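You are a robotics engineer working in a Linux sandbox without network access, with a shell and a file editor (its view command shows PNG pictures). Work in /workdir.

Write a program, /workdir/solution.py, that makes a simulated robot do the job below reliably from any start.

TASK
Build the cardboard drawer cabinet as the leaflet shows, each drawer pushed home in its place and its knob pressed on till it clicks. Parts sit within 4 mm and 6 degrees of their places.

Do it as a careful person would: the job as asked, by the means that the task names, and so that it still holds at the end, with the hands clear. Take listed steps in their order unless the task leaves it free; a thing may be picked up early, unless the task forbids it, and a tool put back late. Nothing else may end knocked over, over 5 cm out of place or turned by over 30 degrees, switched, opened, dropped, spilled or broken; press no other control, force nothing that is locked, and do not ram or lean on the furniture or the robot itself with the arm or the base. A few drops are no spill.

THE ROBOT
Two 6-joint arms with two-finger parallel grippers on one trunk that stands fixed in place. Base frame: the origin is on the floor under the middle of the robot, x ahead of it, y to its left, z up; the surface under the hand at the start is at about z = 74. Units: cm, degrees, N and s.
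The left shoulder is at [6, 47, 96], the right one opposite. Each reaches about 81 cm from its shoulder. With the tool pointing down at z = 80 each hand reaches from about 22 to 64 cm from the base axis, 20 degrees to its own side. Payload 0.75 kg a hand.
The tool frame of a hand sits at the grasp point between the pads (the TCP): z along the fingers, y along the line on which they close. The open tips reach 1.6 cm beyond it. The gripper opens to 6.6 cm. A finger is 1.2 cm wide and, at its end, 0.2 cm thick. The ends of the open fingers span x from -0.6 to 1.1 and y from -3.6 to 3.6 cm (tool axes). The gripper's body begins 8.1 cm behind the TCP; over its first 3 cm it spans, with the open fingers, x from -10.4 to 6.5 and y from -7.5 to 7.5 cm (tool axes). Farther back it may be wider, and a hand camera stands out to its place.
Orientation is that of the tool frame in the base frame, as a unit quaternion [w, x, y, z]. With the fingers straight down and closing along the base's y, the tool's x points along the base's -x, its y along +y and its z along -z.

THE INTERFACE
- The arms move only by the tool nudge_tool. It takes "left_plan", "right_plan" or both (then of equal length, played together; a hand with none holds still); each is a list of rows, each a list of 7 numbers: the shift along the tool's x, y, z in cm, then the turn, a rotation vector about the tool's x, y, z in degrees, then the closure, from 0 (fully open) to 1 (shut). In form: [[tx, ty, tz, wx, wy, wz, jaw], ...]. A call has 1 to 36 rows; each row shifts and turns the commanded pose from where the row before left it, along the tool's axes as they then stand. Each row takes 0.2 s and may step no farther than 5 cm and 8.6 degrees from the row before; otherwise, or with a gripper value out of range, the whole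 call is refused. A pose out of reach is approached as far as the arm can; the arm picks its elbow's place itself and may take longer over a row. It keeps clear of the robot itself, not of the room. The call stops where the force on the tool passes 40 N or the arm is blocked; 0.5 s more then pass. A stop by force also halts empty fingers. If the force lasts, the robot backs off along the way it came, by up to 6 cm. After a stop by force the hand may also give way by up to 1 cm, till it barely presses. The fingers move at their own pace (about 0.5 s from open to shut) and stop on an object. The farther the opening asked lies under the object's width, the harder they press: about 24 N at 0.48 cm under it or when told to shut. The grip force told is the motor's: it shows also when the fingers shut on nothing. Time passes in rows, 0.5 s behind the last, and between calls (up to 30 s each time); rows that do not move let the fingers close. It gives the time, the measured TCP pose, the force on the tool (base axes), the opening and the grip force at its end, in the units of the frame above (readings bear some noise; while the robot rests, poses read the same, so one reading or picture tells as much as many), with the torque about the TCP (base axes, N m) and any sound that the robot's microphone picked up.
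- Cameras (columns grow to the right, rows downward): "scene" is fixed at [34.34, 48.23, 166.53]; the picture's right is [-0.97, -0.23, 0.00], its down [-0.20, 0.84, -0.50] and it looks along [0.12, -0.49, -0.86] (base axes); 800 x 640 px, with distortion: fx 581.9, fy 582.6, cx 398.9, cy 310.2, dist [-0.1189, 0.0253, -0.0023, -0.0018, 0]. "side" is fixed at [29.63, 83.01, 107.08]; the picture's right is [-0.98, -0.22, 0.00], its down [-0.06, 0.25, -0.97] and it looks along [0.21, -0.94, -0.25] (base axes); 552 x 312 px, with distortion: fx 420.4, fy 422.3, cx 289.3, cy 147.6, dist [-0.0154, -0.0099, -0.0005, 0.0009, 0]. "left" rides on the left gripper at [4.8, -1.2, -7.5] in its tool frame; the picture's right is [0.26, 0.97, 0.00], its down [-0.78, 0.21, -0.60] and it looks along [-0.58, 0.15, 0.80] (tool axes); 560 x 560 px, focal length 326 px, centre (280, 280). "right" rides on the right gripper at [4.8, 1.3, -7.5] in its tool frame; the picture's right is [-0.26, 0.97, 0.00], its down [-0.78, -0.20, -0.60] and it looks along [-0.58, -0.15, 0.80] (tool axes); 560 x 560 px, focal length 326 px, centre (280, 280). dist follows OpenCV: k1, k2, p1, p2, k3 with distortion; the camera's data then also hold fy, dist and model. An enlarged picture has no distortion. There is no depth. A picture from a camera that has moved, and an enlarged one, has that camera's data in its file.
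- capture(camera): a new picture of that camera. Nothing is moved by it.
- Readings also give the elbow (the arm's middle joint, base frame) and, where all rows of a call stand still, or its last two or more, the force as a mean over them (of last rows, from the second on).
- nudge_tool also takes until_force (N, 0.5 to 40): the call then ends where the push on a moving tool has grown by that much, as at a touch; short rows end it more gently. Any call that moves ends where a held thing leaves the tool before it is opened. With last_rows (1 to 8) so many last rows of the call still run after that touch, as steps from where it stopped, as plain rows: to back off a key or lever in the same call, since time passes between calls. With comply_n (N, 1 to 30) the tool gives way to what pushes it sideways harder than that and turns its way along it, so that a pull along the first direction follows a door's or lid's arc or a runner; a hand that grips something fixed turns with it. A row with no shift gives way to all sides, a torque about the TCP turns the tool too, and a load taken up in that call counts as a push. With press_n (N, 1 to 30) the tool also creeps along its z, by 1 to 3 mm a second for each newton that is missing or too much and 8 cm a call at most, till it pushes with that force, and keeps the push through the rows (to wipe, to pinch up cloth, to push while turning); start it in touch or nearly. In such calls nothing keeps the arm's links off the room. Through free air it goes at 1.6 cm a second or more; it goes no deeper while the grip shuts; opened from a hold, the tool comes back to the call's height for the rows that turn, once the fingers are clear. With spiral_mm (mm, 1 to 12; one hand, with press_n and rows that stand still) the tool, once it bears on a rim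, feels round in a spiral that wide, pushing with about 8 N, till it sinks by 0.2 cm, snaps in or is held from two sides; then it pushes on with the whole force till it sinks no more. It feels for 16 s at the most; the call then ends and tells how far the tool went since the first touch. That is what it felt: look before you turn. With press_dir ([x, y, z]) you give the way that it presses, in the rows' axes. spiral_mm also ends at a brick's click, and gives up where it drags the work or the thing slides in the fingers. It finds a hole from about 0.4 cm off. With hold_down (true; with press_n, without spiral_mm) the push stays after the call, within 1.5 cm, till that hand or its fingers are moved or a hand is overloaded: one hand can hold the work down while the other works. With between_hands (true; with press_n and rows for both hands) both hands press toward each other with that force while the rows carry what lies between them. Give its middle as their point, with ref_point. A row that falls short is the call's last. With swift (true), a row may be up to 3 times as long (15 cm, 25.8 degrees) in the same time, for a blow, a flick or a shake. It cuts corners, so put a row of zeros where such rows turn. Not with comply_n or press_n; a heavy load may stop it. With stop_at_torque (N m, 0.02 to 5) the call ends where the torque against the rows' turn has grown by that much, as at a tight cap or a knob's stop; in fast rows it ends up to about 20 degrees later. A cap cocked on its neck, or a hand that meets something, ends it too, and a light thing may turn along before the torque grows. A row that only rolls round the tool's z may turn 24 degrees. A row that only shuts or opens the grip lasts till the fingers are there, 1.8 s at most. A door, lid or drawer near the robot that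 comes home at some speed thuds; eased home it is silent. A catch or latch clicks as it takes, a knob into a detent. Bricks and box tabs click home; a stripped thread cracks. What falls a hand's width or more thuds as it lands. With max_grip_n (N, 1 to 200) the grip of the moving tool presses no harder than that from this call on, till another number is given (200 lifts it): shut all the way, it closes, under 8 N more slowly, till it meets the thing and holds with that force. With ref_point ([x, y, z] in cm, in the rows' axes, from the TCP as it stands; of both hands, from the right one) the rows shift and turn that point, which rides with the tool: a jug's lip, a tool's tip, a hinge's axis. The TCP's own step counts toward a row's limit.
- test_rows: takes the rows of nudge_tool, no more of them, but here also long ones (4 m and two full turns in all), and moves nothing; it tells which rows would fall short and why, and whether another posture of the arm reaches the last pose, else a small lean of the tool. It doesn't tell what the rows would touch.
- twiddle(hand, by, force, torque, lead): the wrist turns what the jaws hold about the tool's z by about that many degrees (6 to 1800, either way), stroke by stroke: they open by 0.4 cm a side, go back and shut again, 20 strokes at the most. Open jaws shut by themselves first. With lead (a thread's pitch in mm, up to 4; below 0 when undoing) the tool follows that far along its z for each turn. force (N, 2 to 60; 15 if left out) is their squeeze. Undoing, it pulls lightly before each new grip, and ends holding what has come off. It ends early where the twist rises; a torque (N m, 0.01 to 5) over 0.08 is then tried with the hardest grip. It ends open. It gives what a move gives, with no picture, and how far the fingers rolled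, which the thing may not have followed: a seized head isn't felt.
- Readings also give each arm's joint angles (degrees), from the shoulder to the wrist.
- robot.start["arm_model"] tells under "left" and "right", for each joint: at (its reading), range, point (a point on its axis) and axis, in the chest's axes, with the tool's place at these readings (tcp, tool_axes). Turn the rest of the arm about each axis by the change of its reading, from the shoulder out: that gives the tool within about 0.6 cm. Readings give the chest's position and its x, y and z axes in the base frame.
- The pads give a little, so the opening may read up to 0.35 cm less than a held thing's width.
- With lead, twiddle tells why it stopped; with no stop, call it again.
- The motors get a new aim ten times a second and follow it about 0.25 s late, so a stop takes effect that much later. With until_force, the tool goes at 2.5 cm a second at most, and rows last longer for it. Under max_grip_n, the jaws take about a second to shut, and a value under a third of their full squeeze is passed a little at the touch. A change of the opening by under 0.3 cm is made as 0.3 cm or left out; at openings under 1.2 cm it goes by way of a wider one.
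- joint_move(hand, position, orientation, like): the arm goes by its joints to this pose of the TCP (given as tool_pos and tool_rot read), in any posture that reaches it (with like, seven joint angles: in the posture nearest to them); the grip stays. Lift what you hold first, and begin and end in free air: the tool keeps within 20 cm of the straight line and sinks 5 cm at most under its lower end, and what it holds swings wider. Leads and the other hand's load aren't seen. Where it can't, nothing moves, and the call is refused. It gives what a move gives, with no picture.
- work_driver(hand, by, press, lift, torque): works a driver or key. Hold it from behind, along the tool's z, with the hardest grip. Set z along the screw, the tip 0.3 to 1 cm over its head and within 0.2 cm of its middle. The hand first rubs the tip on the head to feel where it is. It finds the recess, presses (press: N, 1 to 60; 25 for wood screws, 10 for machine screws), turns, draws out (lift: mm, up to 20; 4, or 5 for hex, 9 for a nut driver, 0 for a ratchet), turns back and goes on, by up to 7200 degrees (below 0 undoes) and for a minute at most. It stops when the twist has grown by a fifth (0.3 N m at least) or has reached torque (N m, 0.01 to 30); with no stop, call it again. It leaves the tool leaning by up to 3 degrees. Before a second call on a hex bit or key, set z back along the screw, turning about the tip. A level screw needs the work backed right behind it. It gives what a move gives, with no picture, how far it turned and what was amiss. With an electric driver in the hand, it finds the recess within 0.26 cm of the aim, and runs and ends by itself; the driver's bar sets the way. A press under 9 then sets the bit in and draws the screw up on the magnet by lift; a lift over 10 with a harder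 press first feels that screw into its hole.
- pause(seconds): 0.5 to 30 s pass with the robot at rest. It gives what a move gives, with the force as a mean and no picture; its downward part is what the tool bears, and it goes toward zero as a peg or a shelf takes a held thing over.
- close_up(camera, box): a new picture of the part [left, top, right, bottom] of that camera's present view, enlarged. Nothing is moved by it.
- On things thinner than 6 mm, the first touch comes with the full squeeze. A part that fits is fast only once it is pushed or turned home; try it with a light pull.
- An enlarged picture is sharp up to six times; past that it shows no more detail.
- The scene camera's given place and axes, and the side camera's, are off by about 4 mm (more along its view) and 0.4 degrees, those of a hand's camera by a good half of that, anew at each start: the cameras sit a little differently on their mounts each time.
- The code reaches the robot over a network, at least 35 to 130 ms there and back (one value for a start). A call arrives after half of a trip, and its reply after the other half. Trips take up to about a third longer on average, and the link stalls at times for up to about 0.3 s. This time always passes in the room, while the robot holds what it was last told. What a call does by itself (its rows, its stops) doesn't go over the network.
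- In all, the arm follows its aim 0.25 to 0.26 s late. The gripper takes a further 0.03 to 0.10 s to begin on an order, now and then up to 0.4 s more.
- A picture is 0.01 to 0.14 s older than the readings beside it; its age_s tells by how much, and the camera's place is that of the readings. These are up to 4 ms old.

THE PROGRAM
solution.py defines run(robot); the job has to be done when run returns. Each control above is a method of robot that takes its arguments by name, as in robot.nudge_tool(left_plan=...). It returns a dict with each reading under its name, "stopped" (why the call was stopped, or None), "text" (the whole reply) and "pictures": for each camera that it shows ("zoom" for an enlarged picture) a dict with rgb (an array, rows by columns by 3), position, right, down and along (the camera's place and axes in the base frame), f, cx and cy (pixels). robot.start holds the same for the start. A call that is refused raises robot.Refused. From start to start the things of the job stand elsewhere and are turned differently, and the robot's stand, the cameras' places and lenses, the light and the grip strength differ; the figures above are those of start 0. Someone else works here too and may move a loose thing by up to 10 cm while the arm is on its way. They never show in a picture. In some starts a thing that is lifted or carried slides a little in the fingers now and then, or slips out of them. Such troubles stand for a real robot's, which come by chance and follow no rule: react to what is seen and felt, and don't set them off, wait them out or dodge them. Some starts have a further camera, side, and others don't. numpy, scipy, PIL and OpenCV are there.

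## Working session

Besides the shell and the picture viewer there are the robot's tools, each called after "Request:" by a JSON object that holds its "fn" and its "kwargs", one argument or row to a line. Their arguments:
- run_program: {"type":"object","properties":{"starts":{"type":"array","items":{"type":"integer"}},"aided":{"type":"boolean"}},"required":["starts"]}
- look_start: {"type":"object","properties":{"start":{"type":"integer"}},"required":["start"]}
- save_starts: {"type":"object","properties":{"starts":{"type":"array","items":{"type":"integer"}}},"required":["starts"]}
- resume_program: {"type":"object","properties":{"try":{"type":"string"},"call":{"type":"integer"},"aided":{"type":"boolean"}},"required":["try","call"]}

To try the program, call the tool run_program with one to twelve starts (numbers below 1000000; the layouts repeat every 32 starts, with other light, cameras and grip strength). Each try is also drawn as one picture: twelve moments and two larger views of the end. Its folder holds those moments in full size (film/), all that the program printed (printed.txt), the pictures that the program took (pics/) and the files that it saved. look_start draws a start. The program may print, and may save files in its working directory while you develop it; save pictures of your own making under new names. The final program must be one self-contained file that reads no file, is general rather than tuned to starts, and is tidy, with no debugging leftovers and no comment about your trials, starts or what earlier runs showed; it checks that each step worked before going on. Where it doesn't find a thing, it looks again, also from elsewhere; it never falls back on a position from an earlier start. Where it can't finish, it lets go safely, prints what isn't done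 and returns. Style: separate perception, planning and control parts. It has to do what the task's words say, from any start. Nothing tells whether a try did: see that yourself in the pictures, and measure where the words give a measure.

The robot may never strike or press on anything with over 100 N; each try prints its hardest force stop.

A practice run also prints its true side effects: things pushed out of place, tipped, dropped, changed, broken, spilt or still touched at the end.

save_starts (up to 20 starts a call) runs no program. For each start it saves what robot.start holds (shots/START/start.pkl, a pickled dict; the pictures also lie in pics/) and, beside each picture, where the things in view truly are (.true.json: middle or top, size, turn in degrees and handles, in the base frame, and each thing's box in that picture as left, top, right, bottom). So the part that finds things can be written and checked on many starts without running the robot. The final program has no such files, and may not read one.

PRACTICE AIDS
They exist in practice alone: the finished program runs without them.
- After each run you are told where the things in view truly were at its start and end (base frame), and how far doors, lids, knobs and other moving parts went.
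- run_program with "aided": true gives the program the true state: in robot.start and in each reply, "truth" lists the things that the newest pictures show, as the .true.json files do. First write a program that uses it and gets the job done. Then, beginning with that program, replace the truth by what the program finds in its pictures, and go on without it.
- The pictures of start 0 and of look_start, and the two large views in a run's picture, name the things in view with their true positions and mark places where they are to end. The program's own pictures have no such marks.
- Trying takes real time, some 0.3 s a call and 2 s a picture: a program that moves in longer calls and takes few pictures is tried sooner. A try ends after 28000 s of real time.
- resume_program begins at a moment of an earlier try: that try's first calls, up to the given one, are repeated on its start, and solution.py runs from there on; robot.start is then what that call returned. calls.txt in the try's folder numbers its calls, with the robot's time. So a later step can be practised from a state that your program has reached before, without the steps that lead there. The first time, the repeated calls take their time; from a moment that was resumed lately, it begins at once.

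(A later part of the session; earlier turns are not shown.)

```bash
cd /workdir; cat src/k_skills.py src/h_control.py src/i_motion.py
```

```text
from j_scout import *  # dev

# =============================================================================
# Control, part 4: picking, handing over and putting down, by sight
# =============================================================================


class Handling:
    def __init__(self, world, eyes, planner, motion, scout):
        self.world, self.eyes, self.planner, self.motion, self.scout = world, eyes, planner, motion, scout

    def measure_load(self, hand, views):
        return self.eyes.measure(views, hand.load, grip_doubt(hand.load, 0.5, 9, 2))

    def study_load(self, hand, cameras=()):
        """Measures how the part now lies in the fingers, and makes sure that it is there."""
        thing = hand.load
        thing.loosen(grip_doubt(thing, 0.08, 1.0, 0.4))
        if self.measure_load(hand, self.eyes.shots([hand.side, *cameras], [thing])):
            return
        views, believed = self.eyes.shots([hand.side, *self.eyes.fixed], [thing]), self.world.belief.save()
        for swing in (0, 25, -25, 50, -50, 75, -75):
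            thing.local = pose(FINGERTIP) @ turn(Y, swing) @ pose(-FINGERTIP) @ thing.local
            if self.measure_load(hand, views):
                return
            self.world.belief.restore(believed)
        if hand.slack < 0.1:
            self.world.forget(thing)
        raise Setback(f"the {thing.kind.name} is not to be seen in the {hand.side} hand")

    def close_on(self, hand, thing, grasp):
        """Shuts the fingers on the part, which is the hand's load from then on."""
        self.motion.grip(hand, 0.0, max_grip_n=grasp.squeeze)
        met = hand.arm.opening
        if not grasp.width - 0.3 < met < grasp.width + 0.3:
            self.motion.grip(hand, max(grasp.opening, min(met + 0.8, FULL_OPENING)))
            self.back_off(hand)
            raise Setback(f"the {hand.side} hand shut to {met:.1f} cm on the {thing.kind.name}")
        off = step_between(hand.pose, thing.pose @ grasp.pose)
        thing.reset(hand, moved(np.eye(4), off * [1, 0, 1, 0, 1, 0]) @ inverse(grasp.pose), np.zeros((6, 6)))
        thing.loosen(grip_doubt(thing, 0.15, 1.2))
        hand.load, hand.grasp, hand.slack = thing, grasp, max(met - 0.9, 0.4 * met)
        hand.arm.friction.upset()

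    def let_go(self, hand):
        hand.load = None
        self.motion.grip(hand, hand.grasp.opening)
        hand.arm.friction.upset()

    def back_off(self, hand, distance=HOVER):
        self.motion.glide(hand, hand.pose @ shift(z=-distance), free=False)

    def pick(self, thing, stroke):
        hand, grasp, world = stroke.hand, stroke.grasp, self.world
        self.motion.make_room(stroke, apply(inverse(grasp.pose), thing.kind.points))
        self.motion.go(hand, stroke.angles[0], grasp.opening)
        for distance, within in ((2.5, 0.15), (0.0, 0.12)):
            neighbours = [other for other in self.scout.around(thing.middle, 8) if other is not thing]
            self.scout.review([self.eyes.shoot(hand.side)], [thing, *neighbours[:3]])
            if thing.misses:
                raise Setback(f"the {thing.kind.name} is not where it was")
            shifted, turned = gap_between(stroke.part @ grasp.pose, thing.pose @ grasp.pose)
            stroke = next(picks(hand, thing.kind, thing.pose, world.obstacles([thing]), world.table, [grasp]), None)
            if stroke is None or shifted > 1.5 or turned > 15:
                raise Setback(f"the {thing.kind.name} lies otherwise than it seemed")
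            self.motion.reach(hand, thing.pose @ grasp.pose @ shift(z=-distance), within)
        self.close_on(hand, thing, grasp)
        self.motion.glide(hand, lifted(hand.pose, (0, 0, stroke.lift + 0.5 * (thing is world.plinth))), pace=0.25)
        self.study_load(hand)

    def tell_direction(self, hand):
        """Shows a part that may be the wrong way round to the scene camera."""
        self.motion.park(self.planner.other(hand))
        angles = self.planner.showing(hand, "scene")
        if angles is not None:
            self.motion.go(hand, angles)
            self.study_load(hand, ["scene"])

    def hand_over(self, thing, giving, taking):
        giver, taker, grasp = giving.hand, taking.hand, taking.grasp
        self.motion.go(giver, giving.angles[1])
        self.study_load(giver, ["scene"])
        waiting = taker.arm.kinematics.nearest(thing.pose @ grasp.pose @ shift(z=-HOVER - 1), taking.angles[0])
        if not np.isfinite(strain(taker, waiting)):
            raise Setback(f"the {thing.kind.name} has moved in the fingers")
        self.motion.go(taker, waiting, grasp.opening)
        for distance, within in ((3.0, 0.15), (0.0, 0.1)):
            if not self.measure_load(giver, [self.eyes.shoot(taker.side)]):
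                raise Setback(f"the {taker.side} hand does not see the {thing.kind.name}")
            self.motion.reach(taker, thing.pose @ grasp.pose @ shift(z=-distance), within)
        self.close_on(taker, thing, grasp)
        self.let_go(giver)
        self.back_off(giver, HOVER + 1)
        self.study_load(taker, [giver.side])
        self.motion.park(giver)

    def put_down(self, thing, stroke):
        hand = stroke.hand
        self.motion.make_room(stroke, apply(thing.local, thing.kind.points))
        self.motion.go(hand, stroke.angles[2])
        self.study_load(hand, self.eyes.fixed)
        T = stroke.part @ inverse(thing.local)
        self.motion.reach(hand, lifted(T, (0, 0, 1.2)), 0.2)
        self.motion.glide(hand, lifted(T, (0, 0, -0.25)), pace=0.1, free=False)
        self.let_go(hand)
        thing.reset(None, stroke.part, resting_doubt(thing.kind, stroke.part, 0.4, 2.5, 0.02, 0.1))
        self.back_off(hand)
        self.scout.review(self.eyes.shots([hand.side, "scene"], [thing]), [thing])

    def set_aside(self, hand):
        """Puts what the hand holds on a free piece of the table, if need be on its edge."""
        thing, obstacles = hand.load, self.world.obstacles([hand.load])
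        held = replace(hand.grasp, pose=inverse(thing.local))
        for steady in (True, False):
            step = self.planner.put_down(thing.kind, hand, held, hand, held, obstacles, steady)
            if step is not None:
                return self.put_down(thing, step.strokes[0])
        raise Setback(f"there is nowhere to put the {thing.kind.name}")
from g2_site import *  # dev

# =============================================================================
# Control, part 1: driving one arm along joint paths
# =============================================================================

ROW_SHIFT, ROW_TURN, ROW_JOINT = 4.4, 7.6 * DEG, 11 * DEG
ROW_UNITS = np.array([1, 1, 1, DEG, DEG, DEG])
STIFFNESS = np.array([43, 265, 227, 10, 37, 10.4]) * 100  # of the joints, in N cm a radian
MOST_LEAD, LEAST_BEND = 6 * DEG, 2.5 * DEG


def read_pose(reply, side):
    w, x, y, z = reply[side + "_tool_rot"]
    return pose(reply[side + "_tool_pos"], Rotation.from_quat([x, y, z, w]).as_matrix())


def gauge(point=FINGERTIP, span=6.0, along=(0, 0, 0)):
    """Weighs a step of the tool by how far it moves a point and what lies within the span round it; a shift along a direction counts less."""
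    weights = np.diag([1, 1, 1, span, span, span])
    weights[:3, :3] -= 0.65 * np.outer(along, along)
    return weights @ step_map(shift(*point))


class Friction:
    """Learns for each joint how far its command has to lead it: a bias, plus a gap in the direction of travel."""

    def __init__(self):
        self.state = np.array([[0, -0.3, 0.1, 0, -0.2, 0], [0.1, 0.7, 0.4, 0.2, 0.25, 0.35]]).T * DEG
        self.doubt = np.array([np.diag([0.3, 0.12]) ** 2 * DEG**2] * 6)

    def lead(self, sense):
        return self.state[:, 0] + sense * self.state[:, 1]

    def travel(self, angle):
        self.doubt[:, 0, 0] += min(0.012 * angle, 0.4 * DEG) ** 2 + (0.02 * DEG) ** 2
        self.doubt[:, 1, 1] += min(0.002 * angle, 0.05 * DEG) ** 2

    def upset(self):
        """Allows for a change of load."""
        self.doubt[:, 0, 0] += (0.4 * DEG) ** 2

    def learn(self, joint, sense, lead):
        h = np.array([1, sense])
        gain = self.doubt[joint] @ h / (h @ self.doubt[joint] @ h + (0.03 * DEG) ** 2)
        self.state[joint] += gain * (lead - h @ self.state[joint])
        self.state[joint] = np.clip(self.state[joint], (-2.2 * DEG, 0.02 * DEG), (2.2 * DEG, 1.1 * DEG))
        self.doubt[joint] -= np.outer(gain, h @ self.doubt[joint])


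class Arm:
    """One arm. Joint angles here are those that the motors read."""

    def __init__(self, robot, side):
        self.robot, self.side = robot, side
        self.kinematics = Kinematics(side, robot.start)
        self.friction = Friction()
        self.closure, self.clicks = 0.0, 0
        self.take(robot.start)
        self.aim, self.sense = self.read, np.zeros(6)

    def take(self, reply):
        self.read = read_pose(reply, self.side)
        self.q = self.kinematics.refine(self.kinematics.from_reading(reply[self.side + "_joint angles"]), self.read, reply[self.side + "_elbow"])
        self.stopped, self.fell_short = reply.get("stopped"), "out of reach" in reply.get("text", "")
        self.opening = reply[self.side + "_opening"]
        self.clicks += any(line.startswith("heard") and "click" in line for line in reply.get("text", "").splitlines())

    def note(self, read):
        """Takes in a newer reading of the tool's pose alone."""
        self.read, self.q = read, self.kinematics.refine(self.q, read, None)

    def send(self, poses, **options):
        """Commands the poses, each in as few rows as it takes. After a stop or a row out of reach, the robot has changed its aim."""
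        rows = []
        for T in poses:
            distance, angle = gap_between(self.aim, T)
            way = [blend(self.aim, T, share) for share in np.linspace(0, 1, 2 + int(max(distance / 4.9, angle / 8.4)))]
            rows += [[*map(float, step_between(A, B) / ROW_UNITS), float(self.closure)] for A, B in itertools.pairwise(way)]
            self.aim = T
        for first in range(0, len(rows), 36):
            self.take(self.robot.nudge_tool(**{self.side + "_plan": rows[first : first + 36]}, **options))
            if self.stopped or self.fell_short:
                self.aim = self.read if self.stopped else self.kinematics.tool(self.q + self.friction.lead(self.sense))
                break

    def timed(self, path, pace):
        """Points on a joint path, one a row, that start and end gently; pace is the share of the top speed."""
        fine = [path[:1]] + [np.linspace(a, b, 2 + int(np.abs(b - a).max() / DEG))[1:] for a, b in zip(path, path[1:])]
        fine = np.concatenate(fine)
        poses = self.kinematics.tool(fine)
        steps = step_between(poses[:-1], poses[1:])
        effort = np.max([np.linalg.norm(steps[:, :3], axis=1) / ROW_SHIFT, np.linalg.norm(steps[:, 3:], axis=1) / ROW_TURN, np.abs(np.diff(fine, axis=0)).max(1) / ROW_JOINT], axis=0)
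        clock = np.concatenate([[0], np.cumsum(effort / pace + 1e-9)])
        speeds = np.ones(1)
        while speeds.sum() < clock[-1]:
            rows = np.arange(len(speeds) + 1)
            speeds = np.minimum(1, 0.4 * (1 + np.minimum(rows, rows[::-1])))
        marks = np.cumsum(speeds) / speeds.sum() * clock[-1]
        return np.column_stack([np.interp(marks, clock, joint) for joint in fine.T])

    def follow(self, path, pace=1.0, free=True, **options):
        """Goes through the joint angles of the path. No row has a straight wrist, for that leaves its rolls open.
        In free air the arm's lag teaches the friction model."""
        before = self.q
        points = self.timed(np.array([before, *path]), 0.9 * pace)
        self.friction.travel(np.abs(points[-1] - before).sum())
        commands, last = [], before
        for q in points:
            self.sense = np.clip(self.sense + (q - last) / (0.015 * DEG), -1, 1)
            commands.append(q + self.friction.lead(self.sense))
            last = q
        commands = np.array(commands)
        straight = np.flatnonzero(np.abs(commands[:-1, 4]) < LEAST_BEND)
        commands[straight, 4] = np.copysign(LEAST_BEND, commands[straight, 4])
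        self.send(self.kinematics.tool([*commands, commands[-1]]), **options)
        leads = commands[-1] - self.q
        if free and not (self.stopped or self.fell_short) and np.abs(leads).max() < MOST_LEAD:
            for joint in np.flatnonzero(np.abs(self.sense) == 1):
                stuck = abs(self.q[joint] - before[joint]) < 0.25 * abs(last[joint] - before[joint])
                self.friction.learn(joint, self.sense[joint], leads[joint] + stuck * self.sense[joint] * 0.08 * DEG)

    def settle(self, q, within, weights, tries=6):
        """Corrects the joints until the weighted miss is small enough; the longer that takes, the more is let pass."""
        for attempt in range(tries + 1):
            slopes = weights @ self.kinematics.jacobian(q)
            miss = np.linalg.norm(slopes @ (q - self.q))
            if miss < within * (1 + 0.3 * attempt) or attempt == tries:
                break
            matters = np.linalg.norm(slopes, axis=0) * np.abs(q - self.q) > 0.35 * miss
            self.follow([np.where(matters, q, self.q)])
            if self.stopped or self.fell_short:
                break
        return miss

    def torques_for(self, force, q, point):
        """The joints' torques for a force at a point of the tool. The waist is weak, so the force across the arm is kept within its means."""
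        T = self.kinematics.tool(q)
        levers = (T[:3, :3] @ (step_map(shift(*point)) @ self.kinematics.jacobian(q))[:3]).T
        across = unit(levers[0])
        for share in np.linspace(0, 1, 21):
            torques = levers @ (force - share * (force @ across) * across)
            if np.abs(torques / STIFFNESS).max() < MOST_LEAD:
                break
        return torques

    def bear(self, q, torques):
        """Commands the joints so far beyond q that they exert these torques if the arm is held there."""
        self.sense = np.clip(torques / 5, -1, 1)
        goal = self.kinematics.tool(q + self.friction.lead(self.sense) + torques / STIFFNESS)
        self.send([blend(self.aim, goal, share) for share in (1 / 3, 2 / 3, 1, 1)])

    def grip(self, opening, **options):
        self.closure = float(np.clip(1 - opening / FULL_OPENING, 0, 1))
        self.send([self.aim], **options)
from h_control import *  # dev

# =============================================================================
# Control, part 2: moving the true hands
# =============================================================================

STRAINED = spread(0.08, 0.25)


class Setback(Exception):
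    """A step did not go as meant; it may be tried again."""


class Motion:
    def __init__(self, world, planner):
        self.world, self.planner = world, planner

    def watch(self, hand, may_stop=False):
        """To follow every move: ends the step if the arm was stopped or has lost its load."""
        hand.catch_up()
        if hand.load is not None and hand.arm.opening < hand.slack:
            thing = hand.load
            self.world.forget(thing)
            raise Setback(f"the {thing.kind.name} has slipped out of the {hand.side} hand")
        if hand.arm.stopped and not may_stop:
            raise Setback(f"the {hand.side} arm was stopped: {hand.arm.stopped}")

    def try_to_go(self, hand, angles, opening=None):
        """Takes the hand to a posture on a free path; returns whether it got there."""
        for _ in range(3):
            path = self.planner.path(hand, angles, max(hand.arm.opening, opening or 0))
            if path is None:
                break
            if opening is not None:
                hand.arm.closure = 1 - opening / FULL_OPENING
            hand.arm.follow([q - hand.parent.offsets for q in path], 0.6 if hand.load is not None and hand.load.kind is PLINTH else 1.0)
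            self.watch(hand)
            if np.abs(hand.angles - angles).max() < 5 * DEG:
                return True
        return False

    def go(self, hand, angles, opening=None):
        """The same, with the other arm moved away if it is in the way."""
        other = self.planner.other(hand)
        taken = Room(other.bodies(), None).clearance(arm_balls(hand, angles, max(hand.arm.opening, opening or 0)))[0] < 1.5
        if (taken and other.load is None) or not self.try_to_go(hand, angles, opening):
            if other.load is None:
                self.park(other)
            if not self.try_to_go(hand, angles, opening):
                raise Setback(f"the {hand.side} arm finds no way")

    def make_room(self, stroke, load=()):
        """Parks the other hand if it is near the stroke's way."""
        other = self.planner.other(stroke.hand)
        if other.load is None and Room(other.bodies(), None).clearance(arm_balls(stroke.hand, stroke.angles, stroke.grasp.opening, load)).min() < 1.9:
            self.park(other)

    def park(self, hand):
        angles = self.planner.parking(hand)
        if np.abs(hand.angles - angles).max() > 6 * DEG:
            path = self.planner.path(hand, angles)
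            if path is None:
                raise Setback(f"the {hand.side} arm finds no way out")
            hand.arm.follow([q - hand.parent.offsets for q in path])
            self.watch(hand)

    def readings_along(self, hand, poses):
        path, last = [hand.arm.q], hand.pose
        for T in poses:
            distance, angle = gap_between(last, T)
            for share in np.linspace(0, 1, 2 + int(max(distance, angle / 3)))[1:]:
                path.append(hand.reading_for(blend(last, T, share), path[-1]))
            last = T
        if not np.all(np.isfinite(path)):
            raise Setback(f"a pose is out of the {hand.side} arm's reach")
        return path[1:]

    def glide(self, hand, *poses, pace=0.3, free=True, **options):
        """Moves the hand on straight lines through the poses; free is False if it may touch something."""
        hand.arm.follow(self.readings_along(hand, poses), pace, free, **options)
        self.watch(hand, "until_force" in options)

    def reach(self, hand, T, within, weights=gauge()):
        """Brings the hand to a pose in free air, as exactly as the weights ask."""
        if np.linalg.norm(weights[:3] @ step_between(hand.pose, T)) > 0.4:
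            self.glide(hand, T)
        hand.arm.settle(self.readings_along(hand, [T])[-1], within, weights)
        self.watch(hand)

    @contextlib.contextmanager
    def pushing(self, hand, point):
        """For a hand whose point (tool axes) touches something: a function that pushes with a force and tells whether the hand stayed.
        The push is let off at the end."""
        arm, start = hand.arm, apply(hand.pose, point)

        def push(force):
            arm.bear(anchor, arm.torques_for(force, anchor + hand.parent.offsets, point))
            hand.loosen(STRAINED)
            self.watch(hand, True)
            return not arm.stopped and np.linalg.norm(apply(hand.pose, point) - start) < 1.5

        anchor = arm.q
        try:
            yield push
        finally:
            arm.bear(arm.q, np.zeros(6))
            hand.loosen(9 * STRAINED)
            hand.catch_up()

    def grip(self, hand, opening, **options):
        hand.arm.grip(opening, **options)
        self.watch(hand)
```

```bash
cd /workdir; cat src/b_parts.py; cat dev/hooks.py
```

```text
from a_geometry import *  # dev

# =============================================================================
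# The kit and the robot's hands: shapes, grasps and the leaflet's steps
# The cabinet's axes: x to the right as seen from its front, y to its back, z up.
# =============================================================================

WOOD, CARD, DRAWER_CARD = (208, 184, 146), (146, 114, 76), (192, 165, 124)
WHITE, ORANGE, TEAL, DARK = (213, 214, 216), (190, 140, 98), (90, 126, 113), (38, 38, 40)
FRONTS = {"blue": (46, 93, 187), "green": (57, 139, 75), "red": (182, 53, 48), "yellow": (232, 191, 44), "white": WHITE}

TABLE_TOP, TRAY_TOP = 74.0, 74.6
FULL_OPENING, FINGERTIP = 6.6, np.array([0.3, 0.0, 1.57])
LOWER_FLOOR, UPPER_FLOOR, WALL_HEIGHT = 2.0, 8.2, 5.6
LOWER_WALLS, UPPER_WALLS = (-9.6, 0.0, 9.6), (-9.6, -3.2, 3.2, 9.6)
RAIL_SPAN, BACK_LINE, DECK_SHIFT, PEG_LENGTH, RACK_PITCH = (-4.535, 3.63), 4.48, -0.74, 0.72, 3.9
GENTLY = 4.0
HALF_TURNS = [np.eye(4), turn(X, 180), turn(Y, 180), turn(Z, 180)]


def finger_tips(opening):
    """The tapered ends of both fingers."""
    solids = []
    for s in (-1, 1):
        y = opening / 2 + 0.05
        tip = [(-0.17, s * y, 1.57), (0.82, s * y, 1.57), (0.82, s * (y + 0.08), 1.57), (-0.17, s * (y + 0.08), 1.57)]
        root = [(-2.05, s * (y + 0.5), -3.86), (1.9, s * (y + 0.5), -3.86), (2.03, s * (y + 2.08), -3.86), (-2.05, s * (y + 2.08), -3.86)]
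        solids.append(loft([tip, root], DARK))
    return solids


@functools.lru_cache(maxsize=200)
def hand_shape(opening):
    """A hand without its own small camera."""
    roots = [box((-2.6, 2.9), (s * (opening / 2 + 0.45), s * (opening / 2 + 2.7)), (-8.1, -3.8), DARK) for s in (-1, 1)]
    body = [box((-2.8, 2.8), (-7.5, 7.5), (-11, -8.1), DARK), box((-3, 3), (-3, 3), (-23, -11), DARK), box((-10.8, -3), (-2.4, 2.4), (-14.5, -9), DARK)]
    return Shape(finger_tips(opening) + roots + body)


CAMERA_SHAPE = Shape([box((2.8, 6.6), (-2.5, 2.5), (-9.8, -6.9), DARK)])
LINK_SHAPE = Shape([box((-3.4, 3.4), (-3.4, 3.4), (-3, 33), DARK)])


@functools.lru_cache(maxsize=200)
def hand_balls(side, opening):
    """Balls (x, y, z, radius) that enclose a hand; those far from the tips carry a safety margin."""
    balls = []
    for z in (1.45, 1.1, 0.7, 0.2, -0.4, -1.1, -1.9, -2.8, -3.8, -5.0, -6.3, -7.5):
        back = min(1.57 - z, 6.2)
        inner, radius = opening / 2 + 0.06 * back, 0.11 + 0.155 * back
        low, high = -0.4 - 0.34 * back + radius, 0.9 + 0.2 * back + 0.9 * (z < -4) - radius
        balls += [(x, s * (inner + radius), z, radius) for x in np.linspace(low, high, 4 if z > 0 else 3) for s in (-1, 1)]
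    body = [(x, y, -9.55, 1.75) for x in (-1.3, 1.3) for y in np.linspace(-6.1, 6.1, 6)]
    body += [(0, 0, -13, 3.0), (0, 0, -16.5, 3.4), (0, 0, -20, 4.0), (-5, 0, -13, 1.8)]
    body += [(x, y, z, 1.8) for x, z in ((-7.1, -11.9), (-9.2, -11.0)) for y in (-1, 1)]
    across = 1.25 if side == "right" else -1.25
    body += [(5.3, across, -8.2, 1.3), (3.6, across, -9, 1.0)]
    return np.vstack([balls, np.array(body) + [0, 0, 0, 0.6]])


@dataclass(eq=False)
class Grasp:
    """The tool's pose in a part's axes, the width between the fingers, their opening before, and how poor a choice it is."""

    pose: np.ndarray
    width: float
    opening: float
    cost: float
    squeeze: float = 200.0


def pinches(tip, closing, approach, tilts, width, cost=0.0, gap=0.9, rise=0.0, squeeze=200.0):
    """Grasps with the fingertips at a point and the hand swung about the closing line; rise lifts tilted tips off a floor."""
    grasps = []
    for tilt, way in itertools.product(tilts, (1, -1)):
        point = np.array(tip) - approach * rise * abs(math.sin(tilt * DEG))
        T = frame(point, rotation(closing * tilt * DEG) @ approach, way * closing) @ pose(-FINGERTIP)
        grasps.append(Grasp(T, width, min(width + 2 * gap, FULL_OPENING), cost + (tilt / 60) ** 2, squeeze))
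    return grasps


class Model:
    """A thing to look for: its shape, the sides that can point up when it rests, and the moves after which it looks much the same."""

    def __init__(self, name, solids, ups, lookalikes=()):
        self.name, self.shape = name, Shape(solids)
        self.rests = [self.resting(unit(up)) for up in ups]
        self.lookalikes = [pose(self.shape.middle) @ move @ pose(-self.shape.middle) for move in lookalikes]
        points = np.concatenate([np.linspace(a, b, 2 + int(np.linalg.norm(b - a))) for a, b in self.shape.ends])
        self.points = points[np.unique(np.round(points / 0.9), axis=0, return_index=True)[1]]

    def resting(self, up):
        """The pose in which it rests over the origin of a level top."""
        T = inverse(frame(self.shape.middle, up, Y if abs(up[1]) < 0.8 else np.cross(up, X)))
        return shift(z=-apply(T, self.shape.vertices)[:, 2].min()) @ T


class Kind(Model):
    """A sort of part, with its grasps, the turns that leave it the same, and the side that tells it from its look-alikes."""

    def __init__(self, name, solids, grasps, ups, lookalikes=(), telling=Z, symmetries=(np.eye(4),)):
        super().__init__(name, solids, ups, lookalikes)
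        self.telling, self.symmetries = telling, list(symmetries)
        self.grasps = [replace(g, pose=S @ g.pose) for g in grasps if self.leaves_room(g) for S in self.symmetries]
        distinct = np.unique([np.round(g.pose, 2).ravel() + 0.0 for g in self.grasps], axis=0, return_index=True)[1]
        self.grasps = [self.grasps[i] for i in sorted(distinct)]
        self.grasp_poses = np.array([g.pose for g in self.grasps])
        self.grasp_costs = np.array([g.cost for g in self.grasps])
        twins = [np.abs((inverse(S) @ self.grasp_poses)[:, None] - self.grasp_poses).sum((2, 3)).argmin(1) for S in self.symmetries]
        self.twins = {grasp: [(S, self.grasps[twin[i]]) for S, twin in zip(self.symmetries, twins)] for i, grasp in enumerate(self.grasps)}

    def leaves_room(self, grasp):
        balls = hand_balls("right", grasp.opening)
        return np.all(self.shape.clearance(apply(grasp.pose, balls[:, :3])) > balls[:, 3] - 0.05)


def rail(inner, outward, base, height, axis, span):
    """A strip beside a slot, chamfered toward it; a height below 0 hangs down."""
    top, outer = base + height, inner + 0.41 * outward
    outline = [(inner, base), (outer, base), (outer, top), (outer - 0.17 * outward, top), (inner, top - math.copysign(0.38, height))]
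    return prism(outline, axis, span, WOOD)


def slots(middles, base, height, axis=1, span=RAIL_SPAN):
    return [rail(middle + 0.335 * s, s, base, height, axis, span) for middle in middles for s in (-1, 1)]


def wall_slots(middles, floor):
    return slots(middles, floor, 1.1) + [rail(-5.045, -1, floor, 0.84, 0, (x - 0.3, x + 0.3)) for x in middles]


def plinth_kind():
    solids = [box((-10.6, 10.6), (-5.655, 5.655), (0.3, LOWER_FLOOR), WOOD), *wall_slots(LOWER_WALLS, LOWER_FLOOR)]
    solids.append(rail(BACK_LINE + 0.335, 1, LOWER_FLOOR, 1.41, 0, (-10, 10)))
    for s in (-1, 1):
        solids.append(rail(BACK_LINE - 0.335, -1, LOWER_FLOOR, 1.41, 0, (1.3 * s, 8.28 * s)))
        solids.append(rail(10 * s, s, LOWER_FLOOR, 1.1, 1, (BACK_LINE - 0.3, BACK_LINE + 0.3)))
    return Kind("plinth", solids, pinches((0, 0.1, LOWER_FLOOR + 0.08), X, -Z, range(-40, 41, 10), 1.49, rise=0.7), [Z], [turn(Z, 180)])


def panel_kind(name, length, height, places):
    """A wall or the back: x across its thickness, y along it."""
    grasps = []
    for y in places:
        grasps += pinches((0, y, height / 2 - 1.9), X, -Z, range(-60, 61, 15), 0.6, 0.25 * y)
    grasps += pinches((0, length / 2 - 2.2, 0), X, -Y, (-30, 0, 30), 0.6, 1.0)
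    if height < FULL_OPENING - 0.6:
        grasps += [g for y in (0, 2.4) for g in pinches((-0.18, y, 0), Z, -X, (-15, 0, 15), height, 2 + 0.3 * y, rise=0.5, squeeze=GENTLY)]
    solids = [fluted(box((-0.3, 0.3), (-length / 2, length / 2), (-height / 2, height / 2), CARD), 2)]
    return Kind(name, solids, grasps, [Z, X], symmetries=HALF_TURNS)


def deck_kind():
    solids = [fluted(box((-10.5, 10.5), (DECK_SHIFT - 4.8, DECK_SHIFT + 4.8), (0, 0.6), CARD), 1), *wall_slots(UPPER_WALLS, 0.6), *slots(LOWER_WALLS, 0, -0.7)]
    grasps = []
    for x in UPPER_WALLS:
        grasps += pinches((x, DECK_SHIFT, 0.68), X, -Z, range(-45, 46, 15), 1.49, 0.5 * abs(x) - 1.6, rise=0.7)
    for x in LOWER_WALLS:
        grasps += pinches((x, DECK_SHIFT, -0.08), X, Z, (-20, 0, 20), 1.49, 1 + 0.3 * abs(x), rise=0.7)
    for s in (-1, 1):
        grasps += [g for x in (-6.4, 6.4) for g in pinches((x, DECK_SHIFT + 2.8 * s, 0.3), Z, -s * Y, (-30, 0, 30), 0.6, 2.0)]
    return Kind("deck", solids, grasps, [Z, -Z], [turn(Z, 180)])


def roof_kind():
    solids = [fluted(box((-10.6, 10.6), (-5.66, 5.66), (0, 0.6), CARD, ends=WHITE), 1), box((-4.14, 4.14), (-0.67, 0.67), (1.6, 2.65), ORANGE)]
    solids += [box((2.53 * s, 3.46 * s), (-0.53, 0.53), (0.6, 1.6), ORANGE) for s in (-1, 1)]
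    solids += slots(UPPER_WALLS, 0, -0.7) + slots([BACK_LINE], 0, -0.7, 0, (-10, 10))
    grasps = pinches((0, 0, 1.45), Y, -Z, range(-60, 61, 10), 1.34)
    for s in (-1, 1):
        grasps += pinches((3.2 * s, -0.5, -0.08), X, Z, (-20, 0, 20), 1.49, 2.0, rise=0.7)
        grasps += pinches((6.4 * s, -3.6, 0.3), Z, Y, (-30, 0, 30), 0.6, 2.5)
    return Kind("roof", solids, grasps, [Z, (0, 0.35, -1), (0, -0.35, -1)], [turn(Z, 180)], -Z)


def drawer_kind(colour, width):
    """A drawer's origin is at the foot of its peg."""
    half, body = width / 2, width / 2 - 0.47
    rear = [(body, 8.1), (body - 0.3, 8.4), (0.3 - body, 8.4), (-body, 8.1)]
    solids = [box((-half, half), (0, 0.34), (-2.58, 2.58), FRONTS[colour]), prism([(-body, 0.34), (body, 0.34), *rear], 2, (-2.6, -2.35), DRAWER_CARD)]
    solids += [box((s * body, s * (body - 0.25)), (0.34, 8.1), (-2.35, 1.8), DRAWER_CARD) for s in (-1, 1)]
    solids += [prism(rear, 2, (-2.6, 1.8), DRAWER_CARD), lathe([(0.24, 0), (0.24, 0.58), (0.16, PEG_LENGTH)], ORANGE, 10).placed(turn(X, 90))]
    grasps = []
    for roll in range(-60, 91, 30):
        grasps += pinches((0, -0.08, 0), rotation(Y * roll * DEG) @ X, Y, (-40, -30, -15, 0, 15, 30, 40), 0.48, abs(roll) / 150, gap=0.7, rise=0.6)
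    grasps += [g for x in (0, -0.3 * width, 0.3 * width) for g in pinches((x, 0.17, 0.9), Y, -Z, (-30, 0, 30), 0.34, 2.0, gap=0.7)]
    grasps += pinches((0, 8.25, 0.2), Y, -Z, (-30, 0, 30), 0.3, 2.0, gap=0.7)
    for s in (-1, 1):
        grasps += pinches((s * (body - 0.125), 4.2, 0.2), X, -Z, range(-45, 46, 15), 0.25, 1.5, gap=0.7)
        grasps += pinches((s * (body - 1.6), 4.2, -0.4), Z, -s * X, range(-45, 46, 15), 4.4, 4.0, squeeze=GENTLY)
    if width < FULL_OPENING - 0.6:
        for tip, approach in (((0, 4.2, -0.6), Z), ((0, 4.2, -0.2), -Z), ((0, 6.2, -0.4), -Y)):
            grasps += pinches(tip, X, approach, range(-45, 46, 15), 2 * body, 4.0, squeeze=GENTLY)
    lookalikes = [turn(Y, angle) for angle in ((90, 180, 270) if width < FULL_OPENING else (180,))]
    return Kind(colour + " drawer", solids, grasps, [-Y, Z, (0, -0.1, -1), (1, -0.06, 0), (-1, -0.06, 0)], lookalikes)


def knob_kind():
    """A knob's origin is at the mouth of its hole."""
    solids = [lathe([(0.61, 0), (0.61, 0.93)], ORANGE, 16), lathe([(0.86, 0.93), (0.86, 1.65), (0.78, 1.82), (0.61, 1.9)], ORANGE, 16)]
    grasps = []
    for tilt in range(0, 136, 15):
        approach = rotation(X * tilt * DEG) @ -Z
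        grasps += pinches(1.3 * Z + 0.55 * approach, X, approach, [0], 1.72, (tilt / 60) ** 2, gap=0.7)
    for tilt in (90, 135, 180):
        approach = rotation(X * tilt * DEG) @ -Z
        grasps += pinches(0.3 * Z + 0.4 * approach, X, approach, [0], 1.22, 2.0, gap=0.7)
    return Kind("knob", solids, grasps, [Z, -Z, Y], [turn(X, 180)], X, [turn(Z, a) for a in range(0, 360, 30)])


PLINTH, DECK, ROOF, KNOB = plinth_kind(), deck_kind(), roof_kind(), knob_kind()
WALL, BACK = panel_kind("wall", 9.0, WALL_HEIGHT, (0, 1.7, 3.3)), panel_kind("back", 19.8, 11.8, (0, 2.5, 5))
DRAWERS = {colour: drawer_kind(colour, 8.7 if colour in ("blue", "green") else 5.5) for colour in FRONTS}
RACKED = [(WALL, shift(RACK_PITCH * n, 0, WALL_HEIGHT / 2)) for n in range(-3, 4)] + [(BACK, shift(0, 10, 5.9) @ turn(Z, 90))]
RACK = Model("rack", [solid.placed(T) for kind, T in RACKED for solid in kind.shape.solids], [Z], [shift(RACK_PITCH), shift(-RACK_PITCH)])


@dataclass(eq=False)
class Place:
    """Where a part belongs, in the axes of the part that it sits on (the host; None for the plinth).
    Each entry is a way in, as shifts from that pose: where it begins, where to look, the last point in free air, and where the hand lets go."""

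    name: str
    kind: Kind
    pose: np.ndarray
    entries: list
    host: "Place" = None

    @property
    def host_pose(self):
        """The host's pose on the plinth."""
        return np.eye(4) if self.host is None else self.host.host_pose @ self.host.pose


def leaflet():
    """The places in the order of the leaflet's steps."""
    def walls(level, xs, floor, host):
        entry = [(0, -2.5, 7.0), (0, -0.6, 2.8), (0, -0.08, 1.6), (0, -0.08, 0)]
        return [Place(f"{level} wall {n + 1}", WALL, shift(x, -0.42, floor + WALL_HEIGHT / 2), [entry], host) for n, x in enumerate(xs)]

    def drawer(colour, x, floor, host):
        entries = [[(0, -11.5, 2.5), (0, -10.4, 0.5), (0, -9.5, 0.4), (0, -short, 0.03)] for short in (2.8, 3.9)]
        return Place(colour + " drawer", DRAWERS[colour], shift(x, RAIL_SPAN[0] - 0.34, floor + 2.6), entries, host)

    back = Place("back", BACK, shift(0, BACK_LINE, LOWER_FLOOR + 5.9) @ turn(Z, 90), [[(0, 0, 5.5), (0, 0, 3.0), (0, 0, 1.8), (0, 0, 0)]])
    deck = Place("deck", DECK, shift(z=UPPER_FLOOR - 0.6), [[(0, -3.0, 5.0), (0, -0.7, 2.3), (0, -0.03, 1.1), (0, -0.03, 0)]])
    roof = Place("roof", ROOF, shift(z=UPPER_FLOOR + WALL_HEIGHT), [[(0, 0, 4.5), (0, 0, 2.3), (0, 0, 1.1), (0, -0.05, 0)]])
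    drawers = [drawer(colour, x, LOWER_FLOOR, None) for colour, x in (("blue", -4.8), ("green", 4.8))]
    drawers += [drawer(colour, x, 0.6, deck) for colour, x in (("red", -6.4), ("yellow", 0), ("white", 6.4))]
    entry = [(0, -5.0, 1.0), (0, -2.4, 0), (0, -PEG_LENGTH - 0.3, 0), (0, 0, 0)]
    knobs = [Place(colour + " knob", KNOB, turn(X, 90), [entry], host) for colour, host in zip(FRONTS, drawers)]
    return [back, *walls("lower", LOWER_WALLS, LOWER_FLOOR, None), deck, *walls("upper", UPPER_WALLS, 0.6, deck), roof, *drawers, *knobs]


LEAFLET = leaflet()
PUSHES = pinches((0, 0, 0), X, Y, range(-60, 61, 10), 2.8, gap=0, rise=0.55)
HOLDS = [g for x in (-6.4, -3.2, 0, 3.2, 6.4) for a in range(0, 180, 30) for g in pinches((x, -3.2, 0.6), direction(a), -Z, range(-40, 41, 20), 0.0, gap=0, rise=0.5)]
"""development only: logging, overlays, checkpoints"""
import sys,pickle,time,os,traceback,builtins
sys.path.insert(0,'/workdir/src'); sys.path.insert(0,'/workdir/dev')
import numpy as np, cv2
np.set_printoptions(linewidth=200,suppress=True,precision=2)
LOG=None
class Done(Exception): pass
S={'n':0,'truth':None,'t':0,'calls':0}
def log(*a):
    print(*a,file=LOG or sys.stdout,flush=True)
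def overlay(M,view,items,name,scale=1.3):
    im=np.clip(view.rgb*view.gains,0,255)[:,:,::-1]; im=(255*(im/255.)**.7).astype(np.uint8)
    scale=scale if view.size[0]<700 else 1
    im=cv2.resize(im,None,fx=scale,fy=scale,interpolation=cv2.INTER_CUBIC)
    for k,(o,col) in enumerate(items):
        for p in (o+.5)*scale-.5: cv2.circle(im,(int(p[0]*16),int(p[1]*16)),12,col,-1,cv2.LINE_AA,4)
    cv2.imwrite(name,im,[cv2.IMWRITE_JPEG_QUALITY,88])
def registry(M,robot):
    R={'robot':robot}
    for k in [M.PLINTH,M.DECK,M.ROOF,M.KNOB,M.WALL,M.BACK,*M.DRAWERS.values()]:
        R[k.name]=k; R[k.name+'/shape']=k.shape
    for p in M.LEAFLET: R['place/'+p.name]=p
    return R
def save(M,robot,obj,name):
    ids={id(v):k for k,v in registry(M,robot).items()}
    class P(pickle.Pickler):
        def persistent_id(s,o): return ids.get(id(o))
        def reducer_override(s,o):
            if isinstance(o,M.View):
                d=dict(o.__dict__); d['levels']=[]; d.pop('pic',None); d.pop('items',None)
                if not S.get('images'): d['rgb']=None
                return object.__new__,(M.View,),d
            return NotImplemented
    with open(name,'wb') as f: P(f).dump(obj)
def load(M,robot,name):
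    R=registry(M,robot)
    class U(pickle.Unpickler):
        def persistent_load(s,k): return R[k]
    with open(name,'rb') as f: return U(f).load()
def describe(route):
    if route is None: return 'NONE'
    def g(s):
        T=s.hand.arm.kinematics.tool(s.angles[1]); return '%s w%.2f tilt%d c%.1f%s'%(s.hand.side[0],s.grasp.width,np.degrees(np.arccos(-T[2,2])),s.cost,'F' if s.angles[1,4]<0 else '')
    return ' | '.join(st.action+' '+','.join(g(s) for s in st.strokes)+(str(st.strokes[0].part[:3,3].round()) if st.action in('hand over','put down') else '') for st in route)
def truth_report(M):
    tr=S['truth'] or []; pl=[t for t in tr if 'plinth' in t['name']]
    if not pl: return
    B=M.flat_pose(*pl[0]['centre'][:2],74,pl[0]['yaw']); out=[]
    for t in tr:
        p=M.apply(M.inverse(B),t['centre'])
        if t is not pl[0] and abs(p[0])<11.5 and abs(p[1])<9: out.append('%s%s y%.0f t%.0f'%(t['name'].replace('cabinet ','').replace(' drawer','').split()[-1],p.round(1),(t['yaw']-pl[0]['yaw']+90)%180-90,t['tilt']))
    log('  TRUTH plinth',pl[0]['centre'],pl[0]['yaw'],'; '.join(out))
def install(M,robot):
    global LOG
    LOG=open('log.txt','a'); os.makedirs('o',exist_ok=True); S['truth']=robot.start.get('truth'); S['t0']=time.time()
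    shoot,sight,accept,send,settle=M.Eyes.shoot,M.Eyes.sight,M.Eyes.accept,M.Arm.send,M.Arm.settle
    for nm in ('capture','close_up','nudge_tool','pause','twiddle','test_rows','joint_move'):
        def wrap(f):
            def g(**k):
                r=f(**k); S['calls']+=1; S['reply']=r
                if r.get('pictures'): S['truth']=r.get('truth'); S['pic']=list(r['pictures'].values())[0]
                return r
            return g
        setattr(robot,nm,wrap(getattr(robot,nm)))
    def shoot2(self,camera,*a,**k):
        v=shoot(self,camera,*a,**k)
        if v is not None: S['n']+=1; v.n=S['n']; v.items=[]; v.pic=S['pic']; v.call=S['calls']; overlay(M,v,[],'o/%03d.jpg'%v.n)
        return v
    def sight2(self,view,thing,*a,**k):
        T0,sl=self.world.belief.relative(self.world.cameras[view.camera],thing); D=self.world.belief.doubt(sl)
        t=time.time(); s=sight(self,view,thing,*a,**k); d=M.step_between(T0@M.pose(thing.shape.middle),s.fit.pose@M.pose(thing.shape.middle))
        name=thing.place.name if thing.place else thing.kind.name
        if s.in_view or not thing.loose: log('   #%d %s %s%s%s s%.2f n%d c%.2f'%(view.n,view.camera,name,'(held)' if isinstance(thing.parent,M.Hand) else '',' wide' if a and a[0] is not None else '',s.fit.support,s.fit.count,s.colour),'ok' if s.found else 'NO' if s.in_view else '--',d[:3],(d[3:]/M.DEG).round(1))
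        if s.in_view:
            bl=M.in_the_way(thing.shape,T0,self.blockers(view,thing))
            view.items.append((M.outline_of(view,thing.shape,s.fit.pose,bl,count=1000,spacing=4).pixels,(255,0,255) if s.found else (0,0,255)))
            overlay(M,view,view.items,'o/%03d.jpg'%view.n)
            if S.get('keep'): pickle.dump(dict(pic=view.pic,camera=view.camera,gains=view.gains,pose=view.pose,solids=[x.__dict__ for x in thing.shape.solids],T=T0,D=D,bl=[([x.__dict__ for x in b.solids],T) for b,T in bl],name=name),open('o/%03d_%s.pkl'%(view.n,name.replace(' ','_')),'wb'))
        return s
    def accept2(self,*a,**k):
        s=accept(self,*a,**k)
        if s>25: log('      surprise %.0f'%s)
        return s
    def send2(self,poses,**k):
        q0=self.q; send(self,poses,**k); r=S['reply']; S['t']=r['time_s']; self.command=self.kinematics.nearest(self.aim,self.q)
        if S.get('q') is not None: print(S['calls'],self.side,'err0',(q0-S['q'])/M.DEG,'err',(self.q-S['q'])/M.DEG,'cmd',(self.command-S['q'])/M.DEG,'sense',self.sense.round(),file=open('settle.txt','a'))
        print(S['calls'],self.side,'n',len(poses),'q',(self.q/M.DEG).round(1),'dq',((self.q-q0)/M.DEG).round(1),'lead',((self.command-self.q)/M.DEG).round(1),'at',self.read[:3,3].round(1),'F',r[self.side+'_ft_force'],file=open('moves.txt','a'))
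        extra=[l for l in r['text'].split('\n') if l and not l.startswith(('time_s','left_','right_','left joints','right joints','chest','stops so far','stopped in'))]
        if r['stopped'] or extra: log('   t=%.0f'%r['time_s'],self.side,'STOP' if r['stopped'] else '',r['stopped'] or '',' | '.join(extra)[:300])
        return r
    def settle2(self,q,within,W,*a,**k):
        S['q']=q; c=S['calls']; m0=np.linalg.norm(W@self.kinematics.jacobian(q)@(q-self.q)); m=settle(self,q,within,W,*a,**k)
        S['q']=None; log('    settle %.2f -> %.2f in %d'%(m0,m,S['calls']-c)); return m
    M.Eyes.shoot,M.Eyes.sight,M.Eyes.accept,M.Arm.send,M.Arm.settle=shoot2,sight2,accept2,send2,settle2
    def trace(cls,name,after=None,indent=' '):
        f=getattr(cls,name,None)
        if f is None: return
        def g(self,*a,**k):
            log('%s%s'%(indent,name),*[x.name if hasattr(x,'name') else x.side if hasattr(x,'side') else x.kind.name if hasattr(x,'kind') else '' for x in a],'t=%.0f call=%d real=%.0f'%(S['t'],S['calls'],time.time()-S['t0']))
            r=f(self,*a,**k)
            if after: after(self,r,*a)
            return r
        setattr(cls,name,g)
    for n in ('pick','hand_over','put_down','fit','tell_direction','push_home','straighten','holding_down','set_aside'): trace(M.Skills,n)
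    trace(M.Skills,'post_watcher',lambda s,r,*a:log('    watcher',r,s.world.cameras[r[0]].pose[:3,3].round()),'  ')
    for n in ('hunt','visit','calibrate','find_cabinet'): trace(M.Scout,n)
    trace(M.Skills,'close_on',lambda s,r,h,t,g:log('    shut %.2f of %.2f off'%(h.arm.opening,g.width),(t.local@g.pose)[:3,3]),'  ')
    trace(M.Skills,'inspect',lambda s,r,t,*a:log('    built at',t.local[:3,3]),'  ')
    measure=M.Eyes.measure
    def measure2(self,views,thing,leeway):
        S['m']=S.get('m',0)+1
        if views: save(M,robot,(self,views,thing,leeway),'m/%03d_%s_%d.pkl'%(views[0].n,thing.kind.name.replace(' ','_'),S['m']))
        return measure(self,views,thing,leeway)
    M.Eyes.measure=measure2; os.makedirs('m',exist_ok=True)
    route=M.Planner.route
    def route2(self,*a,**k):
        t=time.time(); r=route(self,*a,**k); log('  route',describe(r),'%.1fs'%(time.time()-t)); return r
    M.Planner.route=route2
    adopt=M.Eyes.adopt
    def adopt2(self,kind,T,cov,margin,views):
        log('  found',kind.name,M.apply(T,kind.shape.middle).round(1),'margin %.0f'%margin); return adopt(self,kind,T,cov,margin,views)
    M.Eyes.adopt=adopt2
    init=M.Setback.__init__
    def init2(self,*a): log('!! SETBACK',*a,'t=%.0f call=%d'%(S['t'],S['calls'])); init(self,*a)
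    M.Setback.__init__=init2
    attempt=M.Job.attempt
    def attempt2(self,name,action):
        short=name.replace('fit the ','').replace(' the ',' ')
        if short in S.get('stop',()) or self.tries[name]>=S['patience']: raise Done
        log('==',short,'t=%.0f call=%d real=%.0f'%(S['t'],S['calls'],time.time()-S['t0']))
        save(M,robot,(self,S['calls'],S['n']),'ck_%s_%d.pkl'%(short.replace(' ','_'),S['calls']))
        try: return attempt(self,name,action)
        finally:
            truth_report(M); log('  BELIEF',' '.join('%s%s'%(t.place.name.replace(' drawer',''),M.offset_of(t)) for t in self.world.built() if not t.firm))
    M.Job.attempt=attempt2
    bear=M.Arm.bear
    def bear2(self,q,tq):
        bear(self,q,tq); r=S['reply']; log('    bear',self.side,'lead',(tq/M.STIFFNESS/M.DEG).round(1),'moved',M.apply(self.read,M.FINGERTIP)-M.apply(self.kinematics.tool(q),M.FINGERTIP),'turned',(M.step_between(self.kinematics.tool(q),self.read)[3:]/M.DEG).round(1),'F',r[self.side+'_ft_force']); return r
    M.Arm.bear=bear2
    advance=M.Skills.advance
    def advance2(self,ins,*p):
        S['adv',ins.place.name]=S.get(('adv',ins.place.name),0)+1
        if S['adv',ins.place.name]>S['advances']: raise Done
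        log('   advance from',(M.inverse(ins.host.pose)@ins.thing.pose-ins.stroke.part)@np.append(ins.front,1),'call=%d'%S['calls']); advance(self,ins,*p)
        log('   advanced to',(M.inverse(ins.host.pose)@ins.thing.pose-ins.stroke.part)@np.append(ins.front,1),'turn',(M.step_between(ins.stroke.part,M.inverse(ins.host.pose)@ins.thing.pose)[3:]/M.DEG).round(1),'short %.2f'%ins.short_of(ins.release),'asked',p[0])
    M.Skills.advance=advance2
    return S
def run(M,robot,resume=None,stop=(),keep=False,then=None,patience=6,advances=16):
    install(M,robot); S['patience']=patience; S['advances']=advances; S['stop']=stop; S['keep']=keep
    try:
        if resume:
            job,S['calls'],S['n']=load(M,robot,resume)
            if then: return then(job)
            job.work(); job.wind_up()
        else: M.run(robot)
    except Done: pass
    except Exception: log(traceback.format_exc()); print(traceback.format_exc()[-600:])
    log('END t=%.0f calls=%d real=%.0f'%(S['t'],S['calls'],time.time()-S['t0']))
```

```bash
cd /workdir; cat dev/sum.sh dev/seg.sh; grep -n -E "^==|SETBACK" runs/020_start0/log.txt | cut -c1-130 | head -90
```

```text
#!/bin/bash
# summary of a run log
grep -E "^==|SETBACK|route|END|STOP|Error" runs/$1/log.txt | cut -c1-${2:-170} | awk '{k=$0; sub(/t=[0-9]+.*/,"",k); sub(/[0-9.]+s$/,"",k); if(k==p){n++}else{if(n)print "   (x" n " more)"; n=0; print}; p=k}'
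#!/bin/bash
# seg.sh run from to : first sight of each thing in each picture
awk "/$2/{f=1} f{print} f&&/$3/&&!/$2/{exit}" runs/$1/log.txt | awk '/^   #/{k=$1 $3; if(seen[k]++) next} {print}' | cut -c1-${4:-130} | grep -v " -- " | sed 's/ wide//'
1:== find parts t=0 call=0 real=0
113:== set out plinth t=76 call=33 real=225
193:!! SETBACK the plinth has slipped out of the right hand t=150 call=66
196:== set out plinth t=150 call=66 real=303
237:== back t=186 call=89 real=350
298:== lower wall 1 t=217 call=125 real=406
387:== lower wall 2 t=259 call=166 real=476
482:== lower wall 3 t=298 call=205 real=541
578:== deck t=359 call=265 real=641
663:== upper wall 1 t=419 call=321 real=754
749:== upper wall 2 t=452 call=356 real=812
831:== upper wall 3 t=492 call=392 real=886
957:== upper wall 4 t=544 call=441 real=989
1046:== roof t=609 call=495 real=1101
1126:== blue drawer t=660 call=535 real=1208
1151:!! SETBACK the right hand shut to 0.0 cm on the blue drawer t=701 call=566
1154:== blue drawer t=701 call=566 real=1298
1162:!! SETBACK the left hand shut to 0.0 cm on the blue drawer t=718 call=577
1165:== blue drawer t=718 call=577 real=1327
1173:!! SETBACK the left hand shut to 0.0 cm on the blue drawer t=738 call=587
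1176:== blue drawer t=738 call=587 real=1354
1333:== push blue drawer home t=797 call=638 real=1491
1449:== green drawer t=833 call=661 real=1550
1476:!! SETBACK the right hand shut to 0.0 cm on the green drawer t=883 call=692
1479:== green drawer t=883 call=692 real=1658
1491:!! SETBACK the right hand shut to 0.0 cm on the green drawer t=894 call=701
1494:== green drawer t=894 call=701 real=1674
1503:!! SETBACK the right hand shut to 0.0 cm on the green drawer t=909 call=714
1506:== green drawer t=909 call=714 real=1694
1665:== push green drawer home t=956 call=764 real=1801
1739:== red drawer t=977 call=783 real=1849
1979:== push red drawer home t=1045 call=841 real=2044
2074:== yellow drawer t=1082 call=868 real=2104
2244:== push yellow drawer home t=1148 call=928 real=2239
2338:== white drawer t=1173 call=950 real=2290
2571:== push white drawer home t=1231 call=1000 real=2421
2659:== straighten roof t=1250 call=1021 real=2487
2720:== blue knob t=1286 call=1047 real=2544
3375:!! SETBACK the knob is not to be seen in the right hand t=1394 call=1133
3379:== blue knob t=1406 call=1135 real=3039
3529:!! SETBACK the knob is not to be seen in the right hand t=1413 call=1145
3532:== blue knob t=1413 call=1145 real=3088
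3671:!! SETBACK the knob is not to be seen in the right hand t=1424 call=1155
3674:== blue knob t=1424 call=1155 real=3138
3678:!! SETBACK the knob has slipped out of the right hand t=1441 call=1156
3681:== blue knob t=1441 call=1156 real=3185
3708:!! SETBACK the knob is not where it was t=1457 call=1164
3711:== blue knob t=1457 call=1164 real=3239
3728:!! SETBACK the cabinet is nowhere to be seen t=1466 call=1171
```

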